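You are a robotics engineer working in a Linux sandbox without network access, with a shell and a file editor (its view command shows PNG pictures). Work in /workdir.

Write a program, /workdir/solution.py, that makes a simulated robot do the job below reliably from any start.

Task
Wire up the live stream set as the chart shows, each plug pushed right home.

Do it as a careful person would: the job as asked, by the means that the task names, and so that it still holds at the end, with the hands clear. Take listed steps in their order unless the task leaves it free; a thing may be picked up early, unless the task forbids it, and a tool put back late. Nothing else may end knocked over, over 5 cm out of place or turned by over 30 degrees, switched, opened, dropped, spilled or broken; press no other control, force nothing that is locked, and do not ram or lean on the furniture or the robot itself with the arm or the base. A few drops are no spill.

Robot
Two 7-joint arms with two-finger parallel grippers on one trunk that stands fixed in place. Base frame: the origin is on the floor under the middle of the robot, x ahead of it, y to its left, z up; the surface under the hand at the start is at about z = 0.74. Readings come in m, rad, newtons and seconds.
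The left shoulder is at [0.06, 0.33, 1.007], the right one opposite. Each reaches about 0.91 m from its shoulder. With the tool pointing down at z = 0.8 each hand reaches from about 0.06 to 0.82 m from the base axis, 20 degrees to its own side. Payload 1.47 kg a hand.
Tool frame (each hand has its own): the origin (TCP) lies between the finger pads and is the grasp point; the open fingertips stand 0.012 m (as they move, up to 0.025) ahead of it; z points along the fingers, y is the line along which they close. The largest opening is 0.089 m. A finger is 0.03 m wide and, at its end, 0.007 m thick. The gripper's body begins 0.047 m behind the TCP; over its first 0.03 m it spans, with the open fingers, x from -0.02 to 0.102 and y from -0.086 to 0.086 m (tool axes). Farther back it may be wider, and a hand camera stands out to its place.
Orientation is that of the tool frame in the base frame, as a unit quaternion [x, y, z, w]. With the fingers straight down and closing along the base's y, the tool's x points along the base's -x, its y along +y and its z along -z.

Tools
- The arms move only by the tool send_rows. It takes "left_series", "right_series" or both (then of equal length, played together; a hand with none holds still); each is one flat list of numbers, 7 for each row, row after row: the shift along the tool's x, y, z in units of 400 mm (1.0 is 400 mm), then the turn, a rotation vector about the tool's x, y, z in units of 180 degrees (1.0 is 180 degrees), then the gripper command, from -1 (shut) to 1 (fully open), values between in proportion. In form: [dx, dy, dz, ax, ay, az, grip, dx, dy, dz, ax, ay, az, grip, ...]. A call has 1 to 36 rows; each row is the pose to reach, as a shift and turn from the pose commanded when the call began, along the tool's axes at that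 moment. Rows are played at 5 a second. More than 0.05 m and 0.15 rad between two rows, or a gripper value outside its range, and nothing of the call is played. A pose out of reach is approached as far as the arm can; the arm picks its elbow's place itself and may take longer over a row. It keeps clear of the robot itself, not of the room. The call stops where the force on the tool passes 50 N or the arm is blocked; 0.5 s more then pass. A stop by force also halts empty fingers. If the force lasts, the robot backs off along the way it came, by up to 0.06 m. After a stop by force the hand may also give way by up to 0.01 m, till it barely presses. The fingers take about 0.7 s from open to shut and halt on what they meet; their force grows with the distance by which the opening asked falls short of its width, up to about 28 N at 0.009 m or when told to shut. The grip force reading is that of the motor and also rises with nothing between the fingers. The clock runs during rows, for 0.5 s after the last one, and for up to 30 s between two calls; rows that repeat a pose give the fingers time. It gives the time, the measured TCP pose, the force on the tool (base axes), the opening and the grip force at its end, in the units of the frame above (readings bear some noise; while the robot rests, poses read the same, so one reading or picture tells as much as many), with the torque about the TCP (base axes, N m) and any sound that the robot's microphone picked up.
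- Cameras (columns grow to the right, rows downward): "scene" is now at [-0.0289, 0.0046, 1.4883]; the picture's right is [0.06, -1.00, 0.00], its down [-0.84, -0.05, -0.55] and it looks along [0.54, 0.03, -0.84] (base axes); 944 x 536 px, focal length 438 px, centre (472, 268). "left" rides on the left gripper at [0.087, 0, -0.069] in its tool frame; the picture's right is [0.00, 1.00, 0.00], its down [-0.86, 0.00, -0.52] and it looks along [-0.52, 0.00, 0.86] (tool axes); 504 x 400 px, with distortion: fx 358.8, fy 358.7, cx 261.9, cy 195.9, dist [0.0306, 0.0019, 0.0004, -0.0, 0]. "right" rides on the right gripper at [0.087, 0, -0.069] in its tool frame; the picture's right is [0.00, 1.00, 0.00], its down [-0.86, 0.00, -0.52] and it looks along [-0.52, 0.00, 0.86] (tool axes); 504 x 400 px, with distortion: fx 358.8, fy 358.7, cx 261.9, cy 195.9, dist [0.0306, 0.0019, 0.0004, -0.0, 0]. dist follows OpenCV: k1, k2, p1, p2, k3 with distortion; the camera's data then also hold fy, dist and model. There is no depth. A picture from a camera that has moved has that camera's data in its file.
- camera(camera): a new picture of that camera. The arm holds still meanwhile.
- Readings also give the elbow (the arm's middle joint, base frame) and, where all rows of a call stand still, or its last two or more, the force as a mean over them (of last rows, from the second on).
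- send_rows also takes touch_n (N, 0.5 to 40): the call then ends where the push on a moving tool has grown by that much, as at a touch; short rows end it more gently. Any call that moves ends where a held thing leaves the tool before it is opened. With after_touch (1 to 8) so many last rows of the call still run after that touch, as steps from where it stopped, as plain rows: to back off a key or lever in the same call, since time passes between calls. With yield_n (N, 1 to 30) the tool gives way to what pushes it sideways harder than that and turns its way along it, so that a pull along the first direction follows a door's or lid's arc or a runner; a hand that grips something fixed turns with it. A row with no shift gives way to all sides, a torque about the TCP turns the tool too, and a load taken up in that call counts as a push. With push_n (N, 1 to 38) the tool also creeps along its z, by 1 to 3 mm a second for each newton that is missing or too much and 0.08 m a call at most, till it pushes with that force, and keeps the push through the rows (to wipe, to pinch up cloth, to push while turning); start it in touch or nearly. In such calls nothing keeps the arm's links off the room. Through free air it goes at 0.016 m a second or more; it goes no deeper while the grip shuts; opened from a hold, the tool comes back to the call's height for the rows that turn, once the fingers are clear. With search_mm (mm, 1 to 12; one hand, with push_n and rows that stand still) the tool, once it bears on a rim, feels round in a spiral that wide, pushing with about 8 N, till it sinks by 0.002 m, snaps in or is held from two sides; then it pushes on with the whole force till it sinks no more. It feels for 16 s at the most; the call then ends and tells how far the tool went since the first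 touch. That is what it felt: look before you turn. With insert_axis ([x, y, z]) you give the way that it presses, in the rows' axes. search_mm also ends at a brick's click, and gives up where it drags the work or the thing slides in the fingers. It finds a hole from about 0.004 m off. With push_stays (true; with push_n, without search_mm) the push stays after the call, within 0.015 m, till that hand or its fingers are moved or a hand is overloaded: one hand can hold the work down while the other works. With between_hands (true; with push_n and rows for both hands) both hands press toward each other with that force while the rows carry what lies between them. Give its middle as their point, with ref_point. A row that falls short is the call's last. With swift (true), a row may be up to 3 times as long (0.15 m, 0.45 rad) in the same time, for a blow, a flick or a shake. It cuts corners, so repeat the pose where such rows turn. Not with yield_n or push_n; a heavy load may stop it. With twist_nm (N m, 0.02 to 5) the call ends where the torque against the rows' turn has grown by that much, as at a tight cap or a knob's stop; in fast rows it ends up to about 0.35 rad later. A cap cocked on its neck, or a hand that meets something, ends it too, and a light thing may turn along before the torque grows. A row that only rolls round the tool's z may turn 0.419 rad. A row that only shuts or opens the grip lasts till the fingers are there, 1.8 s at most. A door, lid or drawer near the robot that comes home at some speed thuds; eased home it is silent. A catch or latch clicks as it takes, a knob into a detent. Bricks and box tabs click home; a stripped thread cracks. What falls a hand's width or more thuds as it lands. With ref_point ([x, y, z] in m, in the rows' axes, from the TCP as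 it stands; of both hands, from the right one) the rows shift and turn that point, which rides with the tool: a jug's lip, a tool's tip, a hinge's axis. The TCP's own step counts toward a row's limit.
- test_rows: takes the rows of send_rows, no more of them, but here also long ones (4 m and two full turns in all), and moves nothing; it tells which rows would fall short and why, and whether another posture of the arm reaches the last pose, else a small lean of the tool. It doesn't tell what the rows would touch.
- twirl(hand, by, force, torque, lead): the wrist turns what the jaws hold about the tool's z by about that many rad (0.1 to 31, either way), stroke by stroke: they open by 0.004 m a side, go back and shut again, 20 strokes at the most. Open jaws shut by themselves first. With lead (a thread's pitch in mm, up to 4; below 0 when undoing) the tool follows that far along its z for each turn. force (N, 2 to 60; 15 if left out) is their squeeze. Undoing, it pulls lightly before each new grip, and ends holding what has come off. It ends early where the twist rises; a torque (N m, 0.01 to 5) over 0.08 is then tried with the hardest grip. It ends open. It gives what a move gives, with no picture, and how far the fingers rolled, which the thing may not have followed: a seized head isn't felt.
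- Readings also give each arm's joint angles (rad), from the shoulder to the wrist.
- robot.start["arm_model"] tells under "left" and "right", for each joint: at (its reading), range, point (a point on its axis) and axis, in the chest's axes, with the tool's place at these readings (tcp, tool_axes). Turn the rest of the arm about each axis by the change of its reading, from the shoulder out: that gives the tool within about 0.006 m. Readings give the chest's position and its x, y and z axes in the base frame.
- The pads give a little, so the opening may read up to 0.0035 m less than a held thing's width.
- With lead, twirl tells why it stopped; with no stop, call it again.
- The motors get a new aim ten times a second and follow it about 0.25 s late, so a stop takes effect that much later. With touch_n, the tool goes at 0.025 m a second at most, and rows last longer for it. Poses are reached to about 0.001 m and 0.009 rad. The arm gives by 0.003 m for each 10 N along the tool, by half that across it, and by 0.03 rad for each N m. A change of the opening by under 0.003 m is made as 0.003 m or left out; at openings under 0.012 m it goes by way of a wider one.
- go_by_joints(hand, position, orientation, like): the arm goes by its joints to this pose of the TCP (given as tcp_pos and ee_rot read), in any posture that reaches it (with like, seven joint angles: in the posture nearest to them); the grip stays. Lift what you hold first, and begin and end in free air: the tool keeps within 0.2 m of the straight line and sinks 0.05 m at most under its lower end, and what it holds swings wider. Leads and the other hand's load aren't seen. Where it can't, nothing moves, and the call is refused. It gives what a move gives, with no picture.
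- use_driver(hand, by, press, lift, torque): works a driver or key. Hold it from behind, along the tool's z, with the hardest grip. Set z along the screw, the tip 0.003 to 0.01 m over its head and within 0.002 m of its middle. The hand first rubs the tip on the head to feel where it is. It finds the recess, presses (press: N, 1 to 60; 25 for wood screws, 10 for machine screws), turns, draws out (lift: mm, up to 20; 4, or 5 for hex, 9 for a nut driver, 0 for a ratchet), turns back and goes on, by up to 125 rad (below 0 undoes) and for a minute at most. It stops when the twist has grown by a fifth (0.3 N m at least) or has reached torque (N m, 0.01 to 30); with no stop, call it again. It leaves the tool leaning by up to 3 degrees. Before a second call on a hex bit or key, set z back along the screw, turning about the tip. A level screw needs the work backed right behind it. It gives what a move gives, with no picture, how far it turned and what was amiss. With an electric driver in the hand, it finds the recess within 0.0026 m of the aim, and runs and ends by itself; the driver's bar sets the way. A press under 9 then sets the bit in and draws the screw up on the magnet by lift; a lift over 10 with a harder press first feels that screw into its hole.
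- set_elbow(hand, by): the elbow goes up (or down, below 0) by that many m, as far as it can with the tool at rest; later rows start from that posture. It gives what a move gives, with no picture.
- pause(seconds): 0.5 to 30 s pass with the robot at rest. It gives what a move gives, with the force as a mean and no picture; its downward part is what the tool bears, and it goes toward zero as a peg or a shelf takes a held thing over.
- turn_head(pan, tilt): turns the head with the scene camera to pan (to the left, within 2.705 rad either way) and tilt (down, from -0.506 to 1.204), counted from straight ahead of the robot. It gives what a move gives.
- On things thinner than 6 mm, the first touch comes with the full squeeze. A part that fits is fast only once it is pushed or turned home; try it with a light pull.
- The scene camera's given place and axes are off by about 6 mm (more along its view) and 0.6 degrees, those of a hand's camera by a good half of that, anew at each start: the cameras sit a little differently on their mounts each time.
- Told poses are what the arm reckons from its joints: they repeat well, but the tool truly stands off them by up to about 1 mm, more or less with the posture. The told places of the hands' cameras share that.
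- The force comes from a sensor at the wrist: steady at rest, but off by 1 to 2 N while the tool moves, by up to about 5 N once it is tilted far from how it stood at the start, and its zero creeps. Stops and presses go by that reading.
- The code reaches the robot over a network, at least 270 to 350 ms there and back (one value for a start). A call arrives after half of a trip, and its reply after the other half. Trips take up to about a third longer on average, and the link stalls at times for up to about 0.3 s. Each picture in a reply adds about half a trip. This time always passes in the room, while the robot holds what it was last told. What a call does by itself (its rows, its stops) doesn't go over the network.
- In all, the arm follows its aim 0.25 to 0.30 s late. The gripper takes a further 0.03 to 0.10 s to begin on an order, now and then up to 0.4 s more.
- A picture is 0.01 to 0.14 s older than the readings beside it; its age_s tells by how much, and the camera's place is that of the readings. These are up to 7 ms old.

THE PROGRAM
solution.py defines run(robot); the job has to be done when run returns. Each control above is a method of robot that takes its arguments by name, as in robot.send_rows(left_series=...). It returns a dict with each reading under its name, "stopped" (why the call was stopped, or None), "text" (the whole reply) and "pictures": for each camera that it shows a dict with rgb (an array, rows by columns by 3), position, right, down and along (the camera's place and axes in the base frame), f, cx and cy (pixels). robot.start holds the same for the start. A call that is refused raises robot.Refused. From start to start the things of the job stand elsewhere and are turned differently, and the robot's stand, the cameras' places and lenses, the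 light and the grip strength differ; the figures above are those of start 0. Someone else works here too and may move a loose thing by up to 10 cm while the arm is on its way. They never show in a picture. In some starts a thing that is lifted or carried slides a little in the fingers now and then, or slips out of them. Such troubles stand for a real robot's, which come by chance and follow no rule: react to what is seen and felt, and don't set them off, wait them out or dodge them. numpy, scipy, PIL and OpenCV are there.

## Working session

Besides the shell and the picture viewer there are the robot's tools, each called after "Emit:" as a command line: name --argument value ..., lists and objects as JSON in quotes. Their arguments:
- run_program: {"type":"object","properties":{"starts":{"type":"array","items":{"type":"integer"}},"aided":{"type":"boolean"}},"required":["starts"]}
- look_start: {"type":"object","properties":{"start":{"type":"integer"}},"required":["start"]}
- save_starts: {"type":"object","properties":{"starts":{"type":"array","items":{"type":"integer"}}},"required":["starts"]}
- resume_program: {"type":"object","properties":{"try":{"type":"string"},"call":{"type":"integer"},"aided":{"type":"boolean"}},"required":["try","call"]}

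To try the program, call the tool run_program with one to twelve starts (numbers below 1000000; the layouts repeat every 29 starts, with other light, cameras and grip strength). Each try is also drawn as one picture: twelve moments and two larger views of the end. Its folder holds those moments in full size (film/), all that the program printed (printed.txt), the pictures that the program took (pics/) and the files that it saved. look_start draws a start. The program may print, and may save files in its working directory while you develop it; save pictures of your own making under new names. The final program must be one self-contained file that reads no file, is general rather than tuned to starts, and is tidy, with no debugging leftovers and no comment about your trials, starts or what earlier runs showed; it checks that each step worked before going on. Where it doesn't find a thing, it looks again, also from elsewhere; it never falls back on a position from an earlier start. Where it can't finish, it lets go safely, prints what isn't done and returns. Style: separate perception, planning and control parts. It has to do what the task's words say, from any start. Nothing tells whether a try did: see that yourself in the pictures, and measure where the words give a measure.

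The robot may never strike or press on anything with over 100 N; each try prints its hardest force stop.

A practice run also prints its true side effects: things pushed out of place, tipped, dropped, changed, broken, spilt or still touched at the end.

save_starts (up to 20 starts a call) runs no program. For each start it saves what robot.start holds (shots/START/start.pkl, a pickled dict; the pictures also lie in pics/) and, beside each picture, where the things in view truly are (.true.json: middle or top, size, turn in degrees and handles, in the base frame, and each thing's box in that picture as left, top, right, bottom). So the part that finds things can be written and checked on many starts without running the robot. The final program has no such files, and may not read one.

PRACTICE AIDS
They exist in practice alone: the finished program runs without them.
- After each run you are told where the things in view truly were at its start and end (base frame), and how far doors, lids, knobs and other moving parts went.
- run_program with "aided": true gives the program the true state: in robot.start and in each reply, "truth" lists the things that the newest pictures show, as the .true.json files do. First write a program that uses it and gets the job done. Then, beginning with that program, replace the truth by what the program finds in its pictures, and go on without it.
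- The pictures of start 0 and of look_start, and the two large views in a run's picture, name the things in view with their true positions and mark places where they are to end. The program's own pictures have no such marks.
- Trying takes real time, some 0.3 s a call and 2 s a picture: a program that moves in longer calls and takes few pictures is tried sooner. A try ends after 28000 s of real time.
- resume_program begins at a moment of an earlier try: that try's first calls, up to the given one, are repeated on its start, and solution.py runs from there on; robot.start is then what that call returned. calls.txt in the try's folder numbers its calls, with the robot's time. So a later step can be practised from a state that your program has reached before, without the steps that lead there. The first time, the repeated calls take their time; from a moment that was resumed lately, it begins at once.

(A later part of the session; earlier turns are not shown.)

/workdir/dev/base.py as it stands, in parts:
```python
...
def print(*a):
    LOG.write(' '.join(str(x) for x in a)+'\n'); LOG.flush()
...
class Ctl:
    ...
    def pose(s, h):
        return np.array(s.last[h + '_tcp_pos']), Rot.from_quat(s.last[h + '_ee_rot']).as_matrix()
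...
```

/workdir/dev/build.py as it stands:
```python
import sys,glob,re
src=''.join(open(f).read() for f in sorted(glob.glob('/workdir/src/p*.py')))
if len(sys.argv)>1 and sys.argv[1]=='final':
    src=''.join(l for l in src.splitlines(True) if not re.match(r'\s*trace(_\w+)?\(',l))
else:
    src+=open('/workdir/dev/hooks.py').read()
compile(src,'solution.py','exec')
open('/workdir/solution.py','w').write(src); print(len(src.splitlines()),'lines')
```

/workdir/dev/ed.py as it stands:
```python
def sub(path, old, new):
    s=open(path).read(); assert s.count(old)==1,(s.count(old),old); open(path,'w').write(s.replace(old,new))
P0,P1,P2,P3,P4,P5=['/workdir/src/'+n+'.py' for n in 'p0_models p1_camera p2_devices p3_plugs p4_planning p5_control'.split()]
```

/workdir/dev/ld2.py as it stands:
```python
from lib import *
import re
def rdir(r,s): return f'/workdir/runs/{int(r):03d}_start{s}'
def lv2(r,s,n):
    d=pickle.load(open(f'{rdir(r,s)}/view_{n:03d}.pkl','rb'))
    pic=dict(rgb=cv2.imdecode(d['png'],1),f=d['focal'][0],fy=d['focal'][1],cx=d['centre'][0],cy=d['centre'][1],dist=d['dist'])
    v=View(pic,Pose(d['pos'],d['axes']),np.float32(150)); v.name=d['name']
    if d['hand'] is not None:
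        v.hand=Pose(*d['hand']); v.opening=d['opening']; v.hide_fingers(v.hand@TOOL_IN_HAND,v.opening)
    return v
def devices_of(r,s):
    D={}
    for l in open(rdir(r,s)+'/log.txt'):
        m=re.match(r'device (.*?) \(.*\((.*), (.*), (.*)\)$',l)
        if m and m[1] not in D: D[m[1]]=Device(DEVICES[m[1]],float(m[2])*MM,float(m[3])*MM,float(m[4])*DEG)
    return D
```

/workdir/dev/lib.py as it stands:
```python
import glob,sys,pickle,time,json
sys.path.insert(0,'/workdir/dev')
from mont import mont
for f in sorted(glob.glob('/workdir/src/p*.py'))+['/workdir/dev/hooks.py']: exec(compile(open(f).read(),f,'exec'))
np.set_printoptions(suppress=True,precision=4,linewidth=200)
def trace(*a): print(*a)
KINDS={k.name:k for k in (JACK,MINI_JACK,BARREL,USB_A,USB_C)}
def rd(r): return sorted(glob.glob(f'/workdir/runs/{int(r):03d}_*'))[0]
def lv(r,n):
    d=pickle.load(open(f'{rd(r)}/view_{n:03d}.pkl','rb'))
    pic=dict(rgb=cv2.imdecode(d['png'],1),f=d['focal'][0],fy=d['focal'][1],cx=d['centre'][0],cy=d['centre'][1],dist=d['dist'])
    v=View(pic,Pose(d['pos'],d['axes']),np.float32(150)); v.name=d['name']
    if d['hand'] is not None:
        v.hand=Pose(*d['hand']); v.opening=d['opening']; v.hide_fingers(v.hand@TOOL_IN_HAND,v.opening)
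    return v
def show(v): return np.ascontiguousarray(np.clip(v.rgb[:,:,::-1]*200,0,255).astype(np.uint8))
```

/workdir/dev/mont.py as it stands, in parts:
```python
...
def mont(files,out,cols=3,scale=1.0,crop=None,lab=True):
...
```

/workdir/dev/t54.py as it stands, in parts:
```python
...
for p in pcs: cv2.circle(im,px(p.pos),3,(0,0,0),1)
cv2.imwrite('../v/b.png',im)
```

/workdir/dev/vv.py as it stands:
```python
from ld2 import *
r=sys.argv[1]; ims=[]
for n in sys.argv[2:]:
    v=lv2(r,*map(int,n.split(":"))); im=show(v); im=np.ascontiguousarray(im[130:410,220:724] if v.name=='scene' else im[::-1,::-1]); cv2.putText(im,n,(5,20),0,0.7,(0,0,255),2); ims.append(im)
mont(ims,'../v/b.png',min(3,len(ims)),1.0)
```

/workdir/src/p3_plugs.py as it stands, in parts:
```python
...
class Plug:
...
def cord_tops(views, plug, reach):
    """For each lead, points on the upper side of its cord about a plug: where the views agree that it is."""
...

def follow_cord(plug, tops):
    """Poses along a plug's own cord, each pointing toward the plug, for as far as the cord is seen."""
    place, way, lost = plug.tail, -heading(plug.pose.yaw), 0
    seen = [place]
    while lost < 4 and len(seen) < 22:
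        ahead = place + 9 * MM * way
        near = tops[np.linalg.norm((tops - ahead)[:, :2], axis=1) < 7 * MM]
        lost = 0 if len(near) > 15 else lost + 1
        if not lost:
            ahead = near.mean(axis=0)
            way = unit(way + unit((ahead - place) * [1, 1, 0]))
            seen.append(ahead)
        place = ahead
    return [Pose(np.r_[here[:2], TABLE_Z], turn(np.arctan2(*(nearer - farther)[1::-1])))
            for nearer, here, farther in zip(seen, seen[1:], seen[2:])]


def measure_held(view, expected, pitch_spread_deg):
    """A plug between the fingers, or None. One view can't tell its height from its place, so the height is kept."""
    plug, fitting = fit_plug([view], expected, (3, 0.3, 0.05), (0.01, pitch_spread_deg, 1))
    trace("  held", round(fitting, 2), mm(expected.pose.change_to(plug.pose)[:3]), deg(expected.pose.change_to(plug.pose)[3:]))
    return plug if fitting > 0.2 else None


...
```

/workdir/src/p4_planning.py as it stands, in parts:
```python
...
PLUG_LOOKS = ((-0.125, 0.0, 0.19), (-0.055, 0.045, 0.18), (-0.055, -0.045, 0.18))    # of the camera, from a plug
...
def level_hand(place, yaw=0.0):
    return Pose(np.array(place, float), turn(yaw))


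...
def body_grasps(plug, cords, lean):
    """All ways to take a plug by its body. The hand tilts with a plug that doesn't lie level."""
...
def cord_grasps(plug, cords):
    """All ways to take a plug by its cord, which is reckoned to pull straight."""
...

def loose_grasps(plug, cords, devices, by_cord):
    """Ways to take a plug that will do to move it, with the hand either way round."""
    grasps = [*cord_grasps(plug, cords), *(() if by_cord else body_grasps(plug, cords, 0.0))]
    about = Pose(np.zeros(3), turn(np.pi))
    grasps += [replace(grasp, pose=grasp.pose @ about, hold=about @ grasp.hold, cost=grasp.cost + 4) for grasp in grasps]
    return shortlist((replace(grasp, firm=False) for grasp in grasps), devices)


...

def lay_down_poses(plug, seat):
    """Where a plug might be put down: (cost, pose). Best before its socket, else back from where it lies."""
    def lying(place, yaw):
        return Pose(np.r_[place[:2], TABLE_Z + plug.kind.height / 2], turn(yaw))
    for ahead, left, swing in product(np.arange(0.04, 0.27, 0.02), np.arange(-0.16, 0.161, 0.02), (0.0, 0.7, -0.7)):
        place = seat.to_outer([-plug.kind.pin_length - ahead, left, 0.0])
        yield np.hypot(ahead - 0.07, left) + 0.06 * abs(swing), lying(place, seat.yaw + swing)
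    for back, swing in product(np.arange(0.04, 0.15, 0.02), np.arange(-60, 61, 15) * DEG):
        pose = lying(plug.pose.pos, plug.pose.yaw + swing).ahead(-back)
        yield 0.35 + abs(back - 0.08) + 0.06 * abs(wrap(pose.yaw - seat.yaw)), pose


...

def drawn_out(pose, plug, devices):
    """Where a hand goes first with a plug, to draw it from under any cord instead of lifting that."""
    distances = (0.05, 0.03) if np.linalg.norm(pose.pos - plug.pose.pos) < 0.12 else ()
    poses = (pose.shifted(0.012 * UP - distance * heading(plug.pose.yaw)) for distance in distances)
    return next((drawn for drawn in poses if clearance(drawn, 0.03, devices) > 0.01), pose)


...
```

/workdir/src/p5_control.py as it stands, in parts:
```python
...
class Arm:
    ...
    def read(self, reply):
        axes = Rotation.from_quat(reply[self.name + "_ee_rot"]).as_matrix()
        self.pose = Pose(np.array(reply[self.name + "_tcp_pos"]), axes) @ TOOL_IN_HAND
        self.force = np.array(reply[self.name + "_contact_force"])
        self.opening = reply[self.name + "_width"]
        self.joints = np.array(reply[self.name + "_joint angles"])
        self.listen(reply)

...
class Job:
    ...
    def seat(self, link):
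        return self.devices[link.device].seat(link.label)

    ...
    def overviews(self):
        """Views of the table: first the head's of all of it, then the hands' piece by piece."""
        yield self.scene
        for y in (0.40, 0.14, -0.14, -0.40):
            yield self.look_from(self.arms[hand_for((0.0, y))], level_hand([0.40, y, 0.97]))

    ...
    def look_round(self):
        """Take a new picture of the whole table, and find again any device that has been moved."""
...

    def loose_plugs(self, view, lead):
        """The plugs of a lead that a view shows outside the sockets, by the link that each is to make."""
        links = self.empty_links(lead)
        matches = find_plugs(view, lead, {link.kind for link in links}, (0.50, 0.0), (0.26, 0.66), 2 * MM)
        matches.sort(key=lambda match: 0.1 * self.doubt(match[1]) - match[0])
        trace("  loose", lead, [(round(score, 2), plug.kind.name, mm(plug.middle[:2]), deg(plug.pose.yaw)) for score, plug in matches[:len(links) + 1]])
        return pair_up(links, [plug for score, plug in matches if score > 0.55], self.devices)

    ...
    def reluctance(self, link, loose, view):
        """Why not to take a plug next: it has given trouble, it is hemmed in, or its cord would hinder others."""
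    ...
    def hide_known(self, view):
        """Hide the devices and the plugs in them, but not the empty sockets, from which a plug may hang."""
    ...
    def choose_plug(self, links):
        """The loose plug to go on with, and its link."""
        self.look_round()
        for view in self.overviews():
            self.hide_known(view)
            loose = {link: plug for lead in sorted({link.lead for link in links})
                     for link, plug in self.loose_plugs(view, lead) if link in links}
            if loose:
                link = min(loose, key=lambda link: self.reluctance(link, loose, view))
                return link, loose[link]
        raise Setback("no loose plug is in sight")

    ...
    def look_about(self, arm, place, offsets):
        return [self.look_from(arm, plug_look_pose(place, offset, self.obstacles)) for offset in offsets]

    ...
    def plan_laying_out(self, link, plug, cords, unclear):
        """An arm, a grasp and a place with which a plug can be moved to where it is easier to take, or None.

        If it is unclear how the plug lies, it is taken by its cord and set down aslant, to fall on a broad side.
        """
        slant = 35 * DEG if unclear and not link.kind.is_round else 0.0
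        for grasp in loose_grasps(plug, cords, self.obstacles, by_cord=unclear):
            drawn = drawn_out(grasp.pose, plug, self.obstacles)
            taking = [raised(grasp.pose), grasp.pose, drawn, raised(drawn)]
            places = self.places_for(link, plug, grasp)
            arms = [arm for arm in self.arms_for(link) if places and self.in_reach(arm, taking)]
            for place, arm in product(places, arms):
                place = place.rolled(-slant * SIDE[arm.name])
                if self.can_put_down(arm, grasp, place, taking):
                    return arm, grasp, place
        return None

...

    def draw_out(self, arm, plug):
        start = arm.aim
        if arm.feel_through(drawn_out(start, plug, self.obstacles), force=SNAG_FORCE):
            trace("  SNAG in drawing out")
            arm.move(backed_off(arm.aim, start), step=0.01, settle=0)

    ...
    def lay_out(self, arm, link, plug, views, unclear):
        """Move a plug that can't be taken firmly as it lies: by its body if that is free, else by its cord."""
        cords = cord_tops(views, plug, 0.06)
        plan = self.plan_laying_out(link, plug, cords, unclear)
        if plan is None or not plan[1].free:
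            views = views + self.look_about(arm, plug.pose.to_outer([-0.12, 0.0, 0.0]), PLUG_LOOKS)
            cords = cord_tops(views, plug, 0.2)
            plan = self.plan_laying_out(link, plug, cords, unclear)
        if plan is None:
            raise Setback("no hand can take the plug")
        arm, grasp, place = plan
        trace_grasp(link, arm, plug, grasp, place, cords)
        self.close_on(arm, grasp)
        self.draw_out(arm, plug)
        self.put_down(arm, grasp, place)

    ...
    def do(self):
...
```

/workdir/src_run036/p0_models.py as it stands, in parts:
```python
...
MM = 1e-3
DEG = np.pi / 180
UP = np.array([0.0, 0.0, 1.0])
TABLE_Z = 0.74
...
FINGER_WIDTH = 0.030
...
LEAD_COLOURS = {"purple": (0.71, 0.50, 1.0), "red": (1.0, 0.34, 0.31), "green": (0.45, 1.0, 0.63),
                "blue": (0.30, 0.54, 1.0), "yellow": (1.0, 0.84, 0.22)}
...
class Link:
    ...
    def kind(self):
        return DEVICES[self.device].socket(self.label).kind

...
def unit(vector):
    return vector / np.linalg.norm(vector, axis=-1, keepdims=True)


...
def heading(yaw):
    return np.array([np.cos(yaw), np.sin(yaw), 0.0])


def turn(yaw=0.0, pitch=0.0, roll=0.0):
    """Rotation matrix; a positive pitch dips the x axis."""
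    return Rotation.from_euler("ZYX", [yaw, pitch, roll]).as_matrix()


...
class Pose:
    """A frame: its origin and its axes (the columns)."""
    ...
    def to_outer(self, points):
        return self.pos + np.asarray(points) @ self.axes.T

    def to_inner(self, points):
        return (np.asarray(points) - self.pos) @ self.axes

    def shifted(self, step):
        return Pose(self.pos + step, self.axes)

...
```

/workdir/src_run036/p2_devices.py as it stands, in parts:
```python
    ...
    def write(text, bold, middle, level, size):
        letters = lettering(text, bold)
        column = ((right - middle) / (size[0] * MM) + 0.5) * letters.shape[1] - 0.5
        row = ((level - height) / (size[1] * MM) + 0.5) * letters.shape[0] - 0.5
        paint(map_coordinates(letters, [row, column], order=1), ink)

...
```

View /workdir/v/b.png

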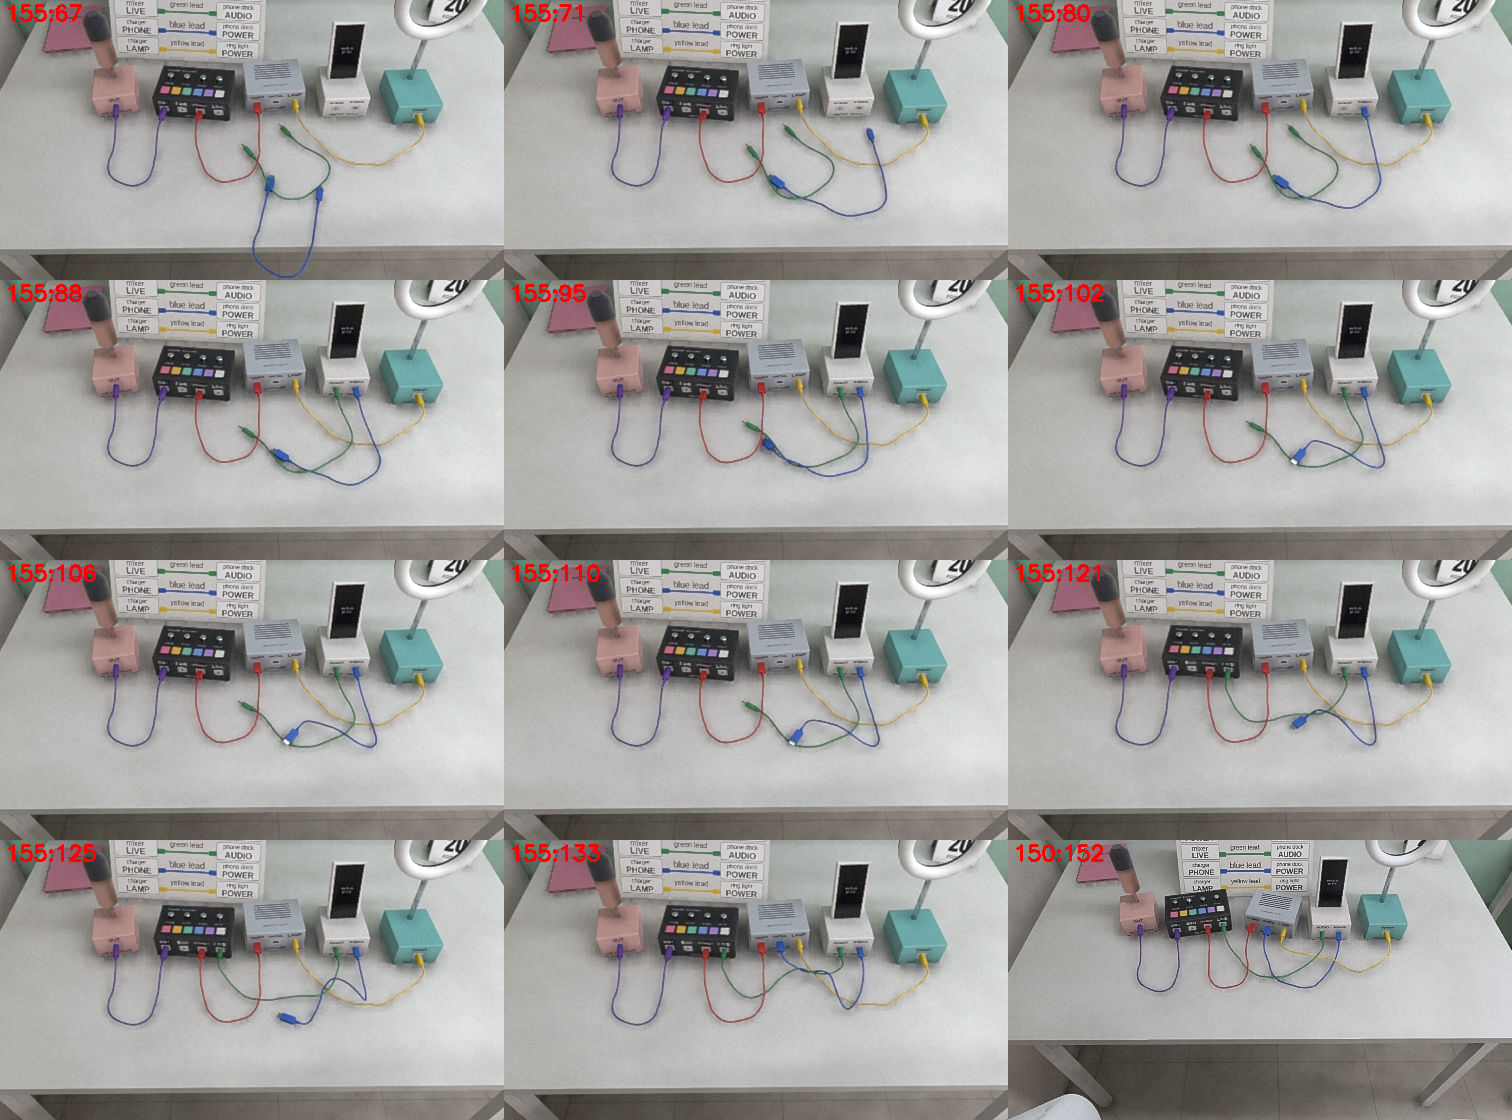

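```bash
cd /workdir && grep -nE "view [0-9]+ scene|SETBACK|  grasp|examined|SNAG" runs/037_start63/log.txt | sed -n '19,200p' | cut -c1-190; grep -n -B2 -A2 SNAG runs/037_start63/log.txt runs/037_start150/log.txt | cut -c18-150; cd dev;  python3 vv.py 37 $(grep -E "view [0-9]+ scene" ../runs/037_start63/log.txt | awk '{print "63:"$2}' | tail -9 | tr '\n' ' ') $(grep -E "view [0-9]+ scene" ../runs/037_start150/log.txt | awk '{print "150:"$2}' | tail -10 | head -9| tr '\n' ' ')
```

```text
403:  grasp blue lead to charger PHONE right firm cost 1.0 open 28.0 angles [3.0, -8.0, 0.0] hold [19.8, 0.0, -26.3] place None
442:      view 67 scene
461:  examined ('mini jack', [618.7, 36.7, 746.0], -26.3, 'rough off', [3.3, -2.7, 0.0])
466:  grasp green lead to mixer LIVE left LOOSE cost 12.4 open 15.5 angles [-30.4, 0.0, 0.0] hold [74.5, 0.0, -19.0] place [648.4, 103.6, 746.0]
473:  SNAG in drawing out
479:SETBACK ['green lead to mixer LIVE'] the plug had to be laid out first
483:      view 71 scene
502:  examined ('mini jack', [635.3, 99.1, 747.2], 7.3, 'rough off', [2.7, 0.9, -1.2])
504:  grasp green lead to mixer LIVE left firm cost 1.0 open 22.0 angles [7.3, 7.2, -0.0] hold [20.0, -0.0, -20.4] place None
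596:      view 86 scene
614:  examined ('barrel', [544.0, -99.2, 746.5], 30.8, 'rough off', [4.0, 1.2, -0.0])
619:  grasp yellow lead to charger LAMP right LOOSE cost 8.7 open 17.0 angles [35.7, 0.0, 0.0] hold [66.5, 0.0, -18.5] place [643.1, -79.9, 746.5]
630:SETBACK ['yellow lead to charger LAMP'] the plug had to be laid out first
635:      view 90 scene
654:  examined ('barrel', [628.5, -84.2, 746.5], 23.1, 'rough off', [1.5, 0.2, -0.0])
656:  grasp yellow lead to ring light POWER right firm cost 1.0 open 23.0 angles [23.1, 0.0, 0.0] hold [20.0, 0.0, -20.0] place None
685:      view 98 scene
703:  examined ('barrel', [559.1, -98.3, 746.5], 67.3, 'rough off', [-1.1, 0.3, 0.0])
707:  grasp yellow lead to charger LAMP right firm cost 2.2 open 28.5 angles [57.3, 0.0, 0.0] hold [20.0, 0.0, -20.0] place None
741:      view 107 scene
757:  examined ('mini jack', [563.2, -57.2, 746.0], -45.0, 'rough off', [0.8, -0.8, 0.0])
762:  grasp green lead to phone dock AUDIO right LOOSE cost 3.8 open 22.0 angles [-45.0, -0.0, 0.0] hold [9.0, 0.0, -20.5] place [515.2, -185.9, 746.0]
769:  SNAG in drawing out
772:  SNAG in carrying
776:SETBACK ['green lead to phone dock AUDIO'] the plug had to be laid out first
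780:      view 111 scene
796:  examined ('mini jack', [537.2, -112.4, 746.0], -43.0, 'rough off', [0.8, -1.6, 0.0])
801:  grasp green lead to phone dock AUDIO right LOOSE cost 5.5 open 20.5 angles [-43.0, -0.0, -0.0] hold [3.0, 0.0, -20.5] place [495.2, -166.0, 746.0]
808:  SNAG in drawing out
811:  SNAG in carrying
815:SETBACK ['green lead to phone dock AUDIO'] the plug had to be laid out first
822:      view 115 scene
838:  examined ('mini jack', [529.6, -120.7, 746.0], -52.6, 'rough off', [0.4, -1.3, 0.0])
840:  grasp green lead to phone dock AUDIO right firm cost 1.0 open 22.0 angles [-52.6, 0.0, 0.0] hold [20.0, 0.0, -20.5] place None
944:      view 133 scene
1048:      view 154 scene
log.txt-471-  width 3.6 z -0.4
log.txt-472-      . l 492.0 [530.2, 83.0, 775.2] [-30.0, 0.1, 0.2] err [10.9, 1.1, -2.3] 0.4 F [0.8, 0.4, -0.2] w 3.6 J [0.1, 0.5, 0.
log.txt:473:  SNAG in drawing out
log.txt-474-      . l 493.7 [555.5, 69.3, 767.6] [-30.0, 0.2, 0.2] err [-0.3, -0.9, -0.4] 0.1 F [-0.4, 0.3, 0.1] w 3.6 J [0.2, 0.6, 0
log.txt-475-      . l 498.9 [575.6, 92.1, 846.8] [8.9, 0.3, 0.0] err [0.8, 0.5, -0.2] 0.5 F [-0.3, 0.5, 0.2] w 3.6 J [0.2, 0.5, 0.3, 

log.txt-767-  width 12.1 z -0.0
log.txt-768-      . r 895.5 [546.5, -39.0, 774.8] [-45.6, -0.2, 0.3] err [20.7, 1.0, -3.7] 0.7 F [2.0, 2.6, -0.0] w 12.1 J [0.5, 0.6,
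log.txt:769:  SNAG in drawing out
log.txt-770-      . r 897.1 [564.7, -60.4, 766.5] [-45.0, 0.3, 0.0] err [-0.8, -1.3, -0.1] 0.8 F [-1.0, 0.3, 1.0] w 12.1 J [0.4, 0.6,
log.txt-771-      . r 904.6 [534.2, -128.9, 846.8] [-19.8, -0.2, 0.2] err [28.1, 57.0, -0.2] 19.8 F [2.2, 1.9, -1.5] w 12.1 J [0.3, 0
log.txt:772:  SNAG in carrying
log.txt-773-      . r 909.7 [540.6, -109.8, 767.1] [-19.3, -0.1, 0.1] err [-2.0, -0.3, -1.0] 0.5 F [0.1, 0.6, -0.4] w 12.1 J [0.3, 0.
log.txt-774-      . r 911.3 [540.5, -110.0, 767.8] [-19.3, -0.1, 0.1] err [-2.0, -0.5, -0.3] 0.5 F [0.1, 0.6, -0.2] w 23.6 J [0.3, 0.

log.txt-806-  width 11.6 z -0.4
log.txt-807-      . r 960.0 [522.4, -95.9, 775.4] [-42.8, -0.1, -0.1] err [17.3, 1.2, -3.1] 0.2 F [2.0, 1.3, -0.1] w 11.6 J [0.4, 0.4
log.txt:808:  SNAG in drawing out
log.txt-809-      . r 961.5 [541.7, -116.1, 766.2] [-42.8, -0.1, -0.2] err [-1.0, -0.6, -1.3] 0.2 F [-0.4, 0.4, -0.2] w 11.6 J [0.3, 
log.txt-810-      . r 966.5 [534.2, -127.0, 847.3] [-27.7, -0.6, 0.4] err [58.0, 4.6, 0.3] 67.8 F [2.1, 1.4, -1.4] w 11.6 J [0.2, 0.3
log.txt:811:  SNAG in carrying
log.txt-812-      . r 971.3 [535.9, -122.1, 768.7] [-27.7, -0.4, 0.3] err [-1.3, 0.3, 0.4] 0.2 F [-0.1, 0.5, -0.2] w 11.6 J [0.3, 0.5
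log.txt-813-      . r 973.0 [535.8, -122.1, 768.4] [-27.7, -0.4, 0.3] err [-1.4, 0.3, 0.1] 0.2 F [-0.1, 0.4, -0.2] w 23.6 J [0.3, 0.5

/log.txt-699-  width 11.9 z -0.3
/log.txt-700-      . l 835.1 [536.7, 144.0, 775.2] [-46.6, 0.0, 0.1] err [16.9, 1.5, -3.3] 0.2 F [1.4, 1.8, -0.3] w 11.9 J [2.5, -0.9
/log.txt:701:  SNAG in drawing out
/log.txt-702-      . l 836.6 [554.8, 122.4, 766.3] [-46.5, 0.3, 0.0] err [-0.9, -0.5, -1.3] 0.2 F [-0.8, -0.0, -0.2] w 11.9 J [2.6, -
/log.txt-703-      . l 844.2 [640.0, 104.7, 847.7] [9.3, -0.2, -0.4] err [-0.4, 0.1, 0.7] 0.5 F [-0.4, 0.5, -0.2] w 11.9 J [2.8, -0.9
```

View /workdir/v/b.png

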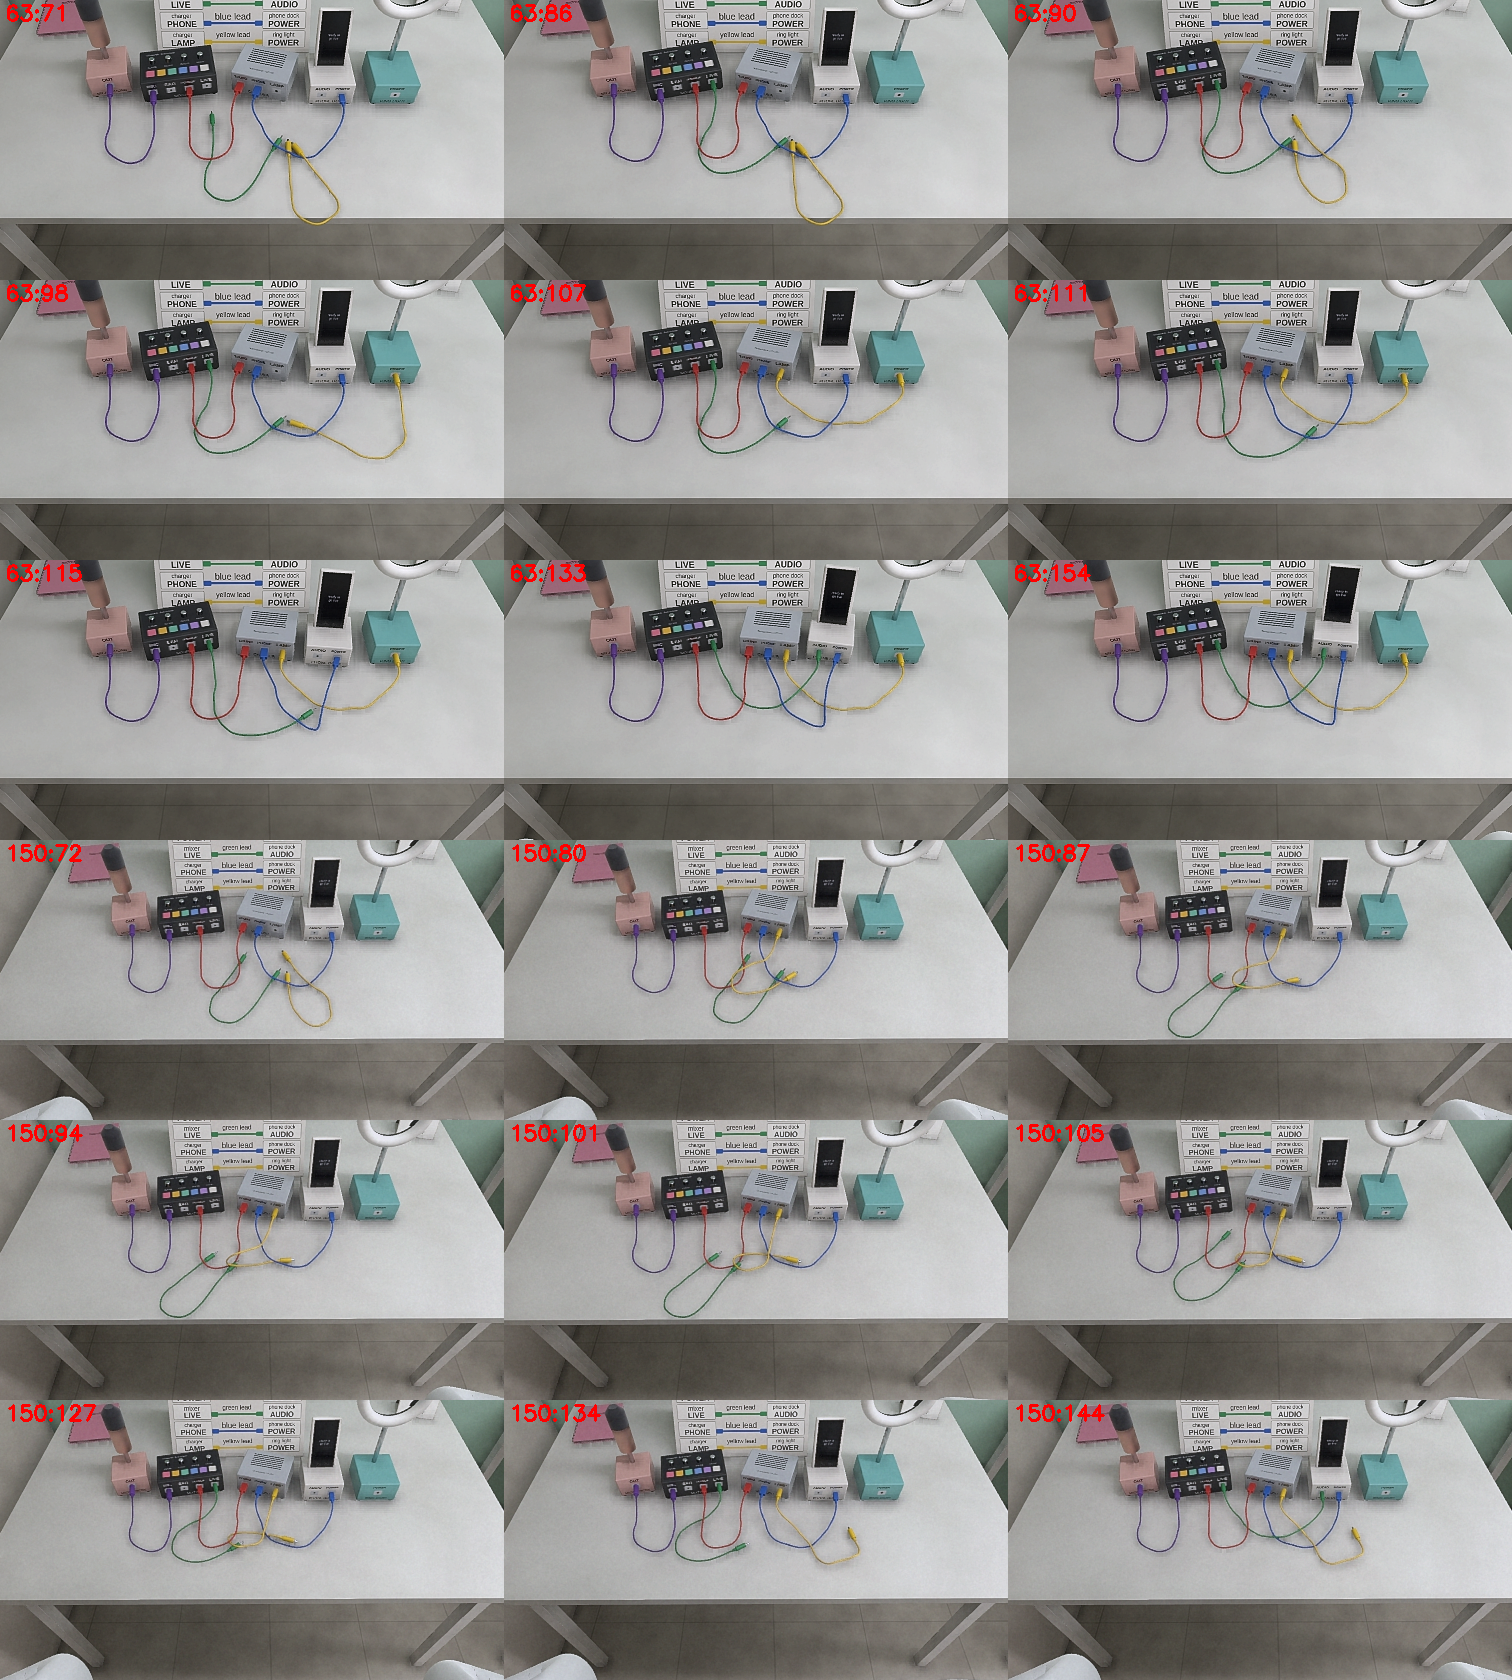

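```bash
cd /workdir/dev && python3 - <<'EOF'
from ed import *
s=open(P3).read()
a=s.index('def follow_cord'); b=s.index('def measure_held')
s=s[:a]+'''def follow_cord(plug, tops):
    """Poses along a plug's own cord, each pointing toward the plug. Stretches where it is hidden are skipped."""
    seen, way = [plug.tail], -heading(plug.pose.yaw)
    while len(seen) < 22:
        offsets = (tops - seen[-1]) * [1, 1, 0]
        ahead, distance = offsets @ way, np.linalg.norm(offsets, axis=1)
        onward = (ahead > 5 * MM) & (ahead > 0.8 * distance) & (distance < 0.12)
        if onward.sum() < 30:
            break
        seen.append(np.median(tops[onward][np.argsort(distance[onward])[:30]], axis=0))
        way = unit(way + 2 * unit((seen[-1] - seen[-2]) * [1, 1, 0]))
    return [Pose(np.r_[here[:2], TABLE_Z], turn(np.arctan2(*(nearer - farther)[1::-1])))
            for nearer, here, farther in zip(seen, seen[1:], seen[2:])]


'''+s[b:]
open(P3,'w').write(s)

sub(P4,'''    """Ways to take a plug that will do to move it, with the hand either way round."""
    grasps = [*cord_grasps(plug, cords), *(() if by_cord else body_grasps(plug, cords, 0.0))]
''','''    """Ways to take a plug that will do to move it, with the hand either way round; best behind any crossing."""
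    grasps = [replace(grasp, cost=grasp.cost + 8 * (room_behind(grasp.pose, plug, cords) < 0.03))
              for grasp in (*cord_grasps(plug, cords), *(() if by_cord else body_grasps(plug, cords, 0.0)))]
''')
sub(P4,'''def loose_grasps(''','''def room_behind(pose, plug, cords):
    """How far a hand that holds a lead can draw it back before the fingers meet another one."""
    others = np.vstack([points for lead, points in cords.items() if lead != plug.lead])
    ahead, left, _ = level_hand(pose.pos, plug.pose.yaw).to_inner(others).T
    distances = np.sort(-ahead[(ahead < 0) & (abs(left) < 0.014)])
    return distances[10] - FINGER_WIDTH / 2 if len(distances) > 10 else np.inf


def loose_grasps(''')
sub(P4,'''def drawn_out(pose, plug, devices):
    """Where a hand goes first with a plug, to draw it from under any cord instead of lifting that."""
    distances = (0.05, 0.03) if np.linalg.norm(pose.pos - plug.pose.pos) < 0.12 else ()
    poses = (pose.shifted(0.012 * UP - distance * heading(plug.pose.yaw)) for distance in distances)
''','''def drawn_out(pose, plug, cords, devices):
    """Where a hand goes first with a plug, to draw it from under any cord instead of lifting that."""
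    room = room_behind(pose, plug, cords) if np.linalg.norm(pose.pos - plug.pose.pos) < 0.12 else 0.0
    poses = (pose.shifted(0.012 * UP - distance * heading(plug.pose.yaw))
             for distance in (0.05, 0.035, 0.02) if distance < room + 0.01)
''')
sub(P4,'''def lay_down_poses(plug, seat):
    """Where a plug might be put down: (cost, pose). Best before its socket, else back from where it lies."""
    def lying(place, yaw):
        return Pose(np.r_[place[:2], TABLE_Z + plug.kind.height / 2], turn(yaw))
    for ahead, left, swing in product(np.arange(0.04, 0.27, 0.02), np.arange(-0.16, 0.161, 0.02), (0.0, 0.7, -0.7)):
        place = seat.to_outer([-plug.kind.pin_length - ahead, left, 0.0])
        yield np.hypot(ahead - 0.07, left) + 0.06 * abs(swing), lying(place, seat.yaw + swing)
    for back, swing in product(np.arange(0.04, 0.15, 0.02), np.arange(-60, 61, 15) * DEG):
''','''def lay_down_poses(plug, seat, trailing):
    """Where a plug might be put down: (cost, pose). Best before its socket, else back from where it lies.

    One that trails on the table can only be drawn back.
    """
    def lying(place, yaw):
        return Pose(np.r_[place[:2], TABLE_Z + plug.kind.height / 2], turn(yaw))
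    distances = () if trailing else np.arange(0.04, 0.27, 0.02)
    for distance, left, swing in product(distances, np.arange(-0.16, 0.161, 0.02), (0.0, 0.7, -0.7)):
        place = seat.to_outer([-plug.kind.pin_length - distance, left, 0.0])
        yield np.hypot(distance - 0.07, left) + 0.06 * abs(swing), lying(place, seat.yaw + swing)
    for back, swing in product(np.arange(0.02, 0.17, 0.02), np.arange(-90, 91, 15) * DEG):
''')
sub(P4,"lay_down_poses(plug, seat):\n        points","lay_down_poses(plug, seat, trailing=slack > 0.06):\n        points")
sub(P5,"drawn = drawn_out(grasp.pose, plug, self.obstacles)","drawn = drawn_out(grasp.pose, plug, cords, self.obstacles)")
sub(P5,"def draw_out(self, arm, plug):","def draw_out(self, arm, plug, cords):")
sub(P5,"drawn_out(start, plug, self.obstacles)","drawn_out(start, plug, cords, self.obstacles)")
sub(P5,'''        cords = cord_tops(views, plug, 0.06)
        plan = self.plan_laying_out(link, plug, cords, unclear)
        if plan is None or not plan[1].free:
            views = views + self.look_about(arm, plug.pose.to_outer([-0.12, 0.0, 0.0]), PLUG_LOOKS)
            cords = cord_tops(views, plug, 0.2)
            plan = self.plan_laying_out(link, plug, cords, unclear)
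''','''        cords = cord_tops(views + self.look_about(arm, plug.pose.ahead(-0.12).pos, PLUG_LOOKS), plug, 0.2)
        plan = self.plan_laying_out(link, plug, cords, unclear)
''')
sub(P5,'''        self.draw_out(arm, plug)
        self.put_down''','''        self.draw_out(arm, plug, cords)
        self.put_down''')
sub(P5,'''            self.draw_out(arm, plug)
''','''            self.draw_out(arm, plug, cords)
''')
EOF
cat > t55.py <<'EOF'
from ld2 import *
import glob
ims=[]
cases=[]
for d in sorted(glob.glob('/workdir/runs/03[67]_*')):
    r,s=int(d.split('/')[-1][:3]),int(d.split('start')[-1]); seenv=[]; nn=0
    for l in open(d+'/log.txt'):
        m=re.match(r' *view (\d+) (\w+)',l)
        if m: seenv.append(int(m[1]))
        elif l.startswith('NEXT'): lead=l.split()[1]; seenv=[]
        elif l.startswith('  examined ('): ex=eval(l[11:])
        elif (l.startswith('  grasp ') or ('no hand can' in l and (nn:=nn+1)<2)) and len(seenv)==6: cases.append((r,s,list(seenv),lead,ex))
print(len(cases))
for r,s,vs,lead,ex in cases[:24]:
    D=devices_of(r,s); V=[lv2(r,s,n) for n in vs]; k=KINDS[ex[0]]
    plug=Plug(lead,k,level_hand(np.array(ex[1])*MM,ex[2]*DEG).ahead(k.length/2))
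    cords=cord_tops(V,plug,0.2); pcs=follow_cord(plug,cords[lead])
    im=np.full((260,260,3),255,np.uint8); c0=plug.pose.ahead(-0.08).pos
    def px(p): return (int(130-(p[1]-c0[1])*1000),int(130-(p[0]-c0[0])*1000))
    for ld,pts in sorted(cords.items(),key=lambda x:x[0]==lead):
        for p in pts: cv2.circle(im,px(p),0,tuple(255*c for c in LEAD_COLOURS[ld][::-1]),-1)
    for p in pcs: cv2.circle(im,px(p.pos),1,(0,0,0),-1)
    cv2.line(im,px(plug.tail),px(plug.pose.pos),(80,80,80),3)
    G=loose_grasps(plug,cords,list(D.values()),False)
    if G:
        g=G[0]
        for sd in (1,-1): cv2.line(im,px(g.pose.ahead(-0.015,sd*(g.opening/2+0.003)).pos),px(g.pose.ahead(0.015,sd*(g.opening/2+0.003)).pos),(255,0,255) if g.free else (0,0,0),2)
        cv2.line(im,px(g.pose.pos),px(drawn_out(g.pose,plug,cords,list(D.values())).pos),(255,0,255),1)
    cv2.putText(im,f'{r}/{s}:{vs[0]}',(3,14),0,0.45,(0,0,0),1); im[:,-1]=0; im[-1]=0; ims.append(im)
mont(ims,'../v/b.png',6,1.0)
EOF
python3 t55.py
```

```text
22
```

View /workdir/v/b.png

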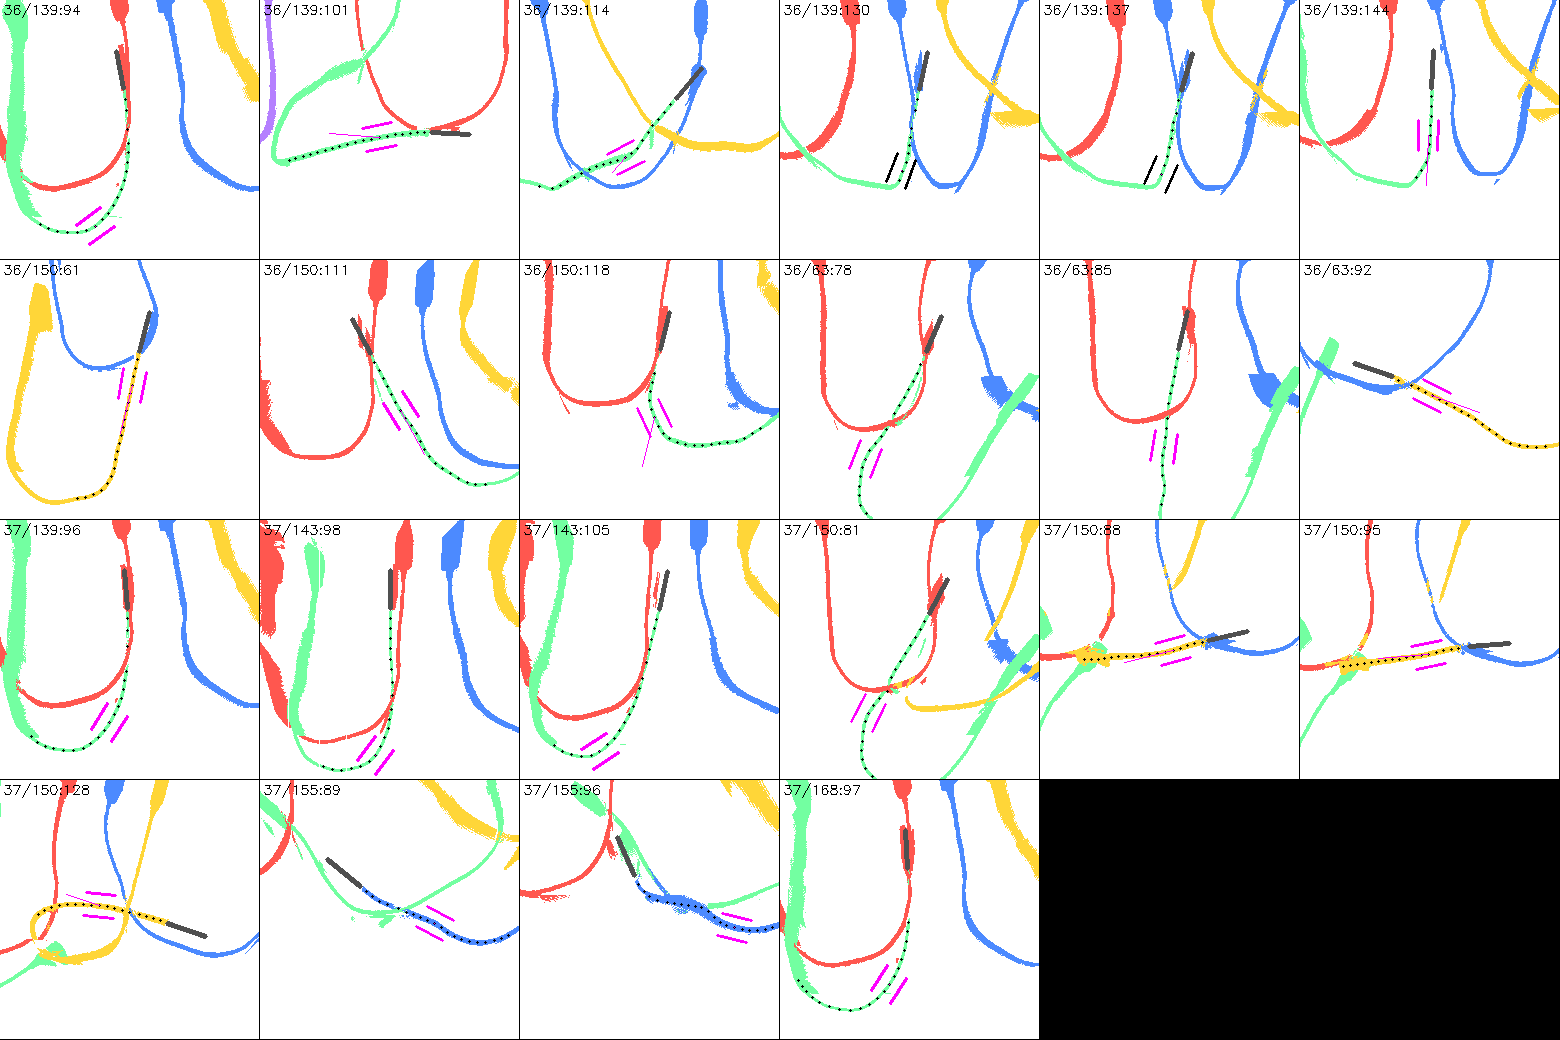

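```bash
cd /workdir/dev && python3 - <<'EOF'
from ed import *
sub(P3,'''    while len(seen) < 22:''','''    while len(seen) < 30:''')
sub(P3,'''        onward = (ahead > 5 * MM) & (ahead > 0.8 * distance) & (distance < 0.12)
        if onward.sum() < 30:
''','''        straight, kinked = ((distance > 5 * MM) & (distance < reach) & (ahead > cosine * distance)
                            for reach, cosine in ((0.12, 0.8), (0.02, 0.1)))
        onward = straight if straight.sum() >= 30 else kinked
        if onward.sum() < 30:
''')
sub(P5,'''    def loose_plugs(self, view, lead):''','''    def loose_plugs(self, view, lead, least_score):''')
sub(P5,"if score > 0.55]","if score > least_score]")
sub(P5,'''        """The loose plug to go on with, and its link."""
        self.look_round()
        for view in self.overviews():
            self.hide_known(view)
            loose = {link: plug for lead in sorted({link.lead for link in links})
                     for link, plug in self.loose_plugs(view, lead) if link in links}
            if loose:
                link = min(loose, key=lambda link: self.reluctance(link, loose, view))
                return link, loose[link]
''','''        """The loose plug to go on with, and its link. If none shows clearly, a half hidden one will do."""
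        self.look_round()
        for least_score in (0.55, 0.42):
            for view in self.overviews():
                self.hide_known(view)
                loose = {link: plug for lead in sorted({link.lead for link in links})
                         for link, plug in self.loose_plugs(view, lead, least_score) if link in links}
                if loose:
                    link = min(loose, key=lambda link: self.reluctance(link, loose, view))
                    return link, loose[link]
''')
sub(P5,"for y in (0.40, 0.14, -0.14, -0.40):","for y in (0.42, 0.25, 0.08, -0.08, -0.25, -0.42):")
EOF
cd .. && python3 dev/build.py
```

```text
2213 lines
```

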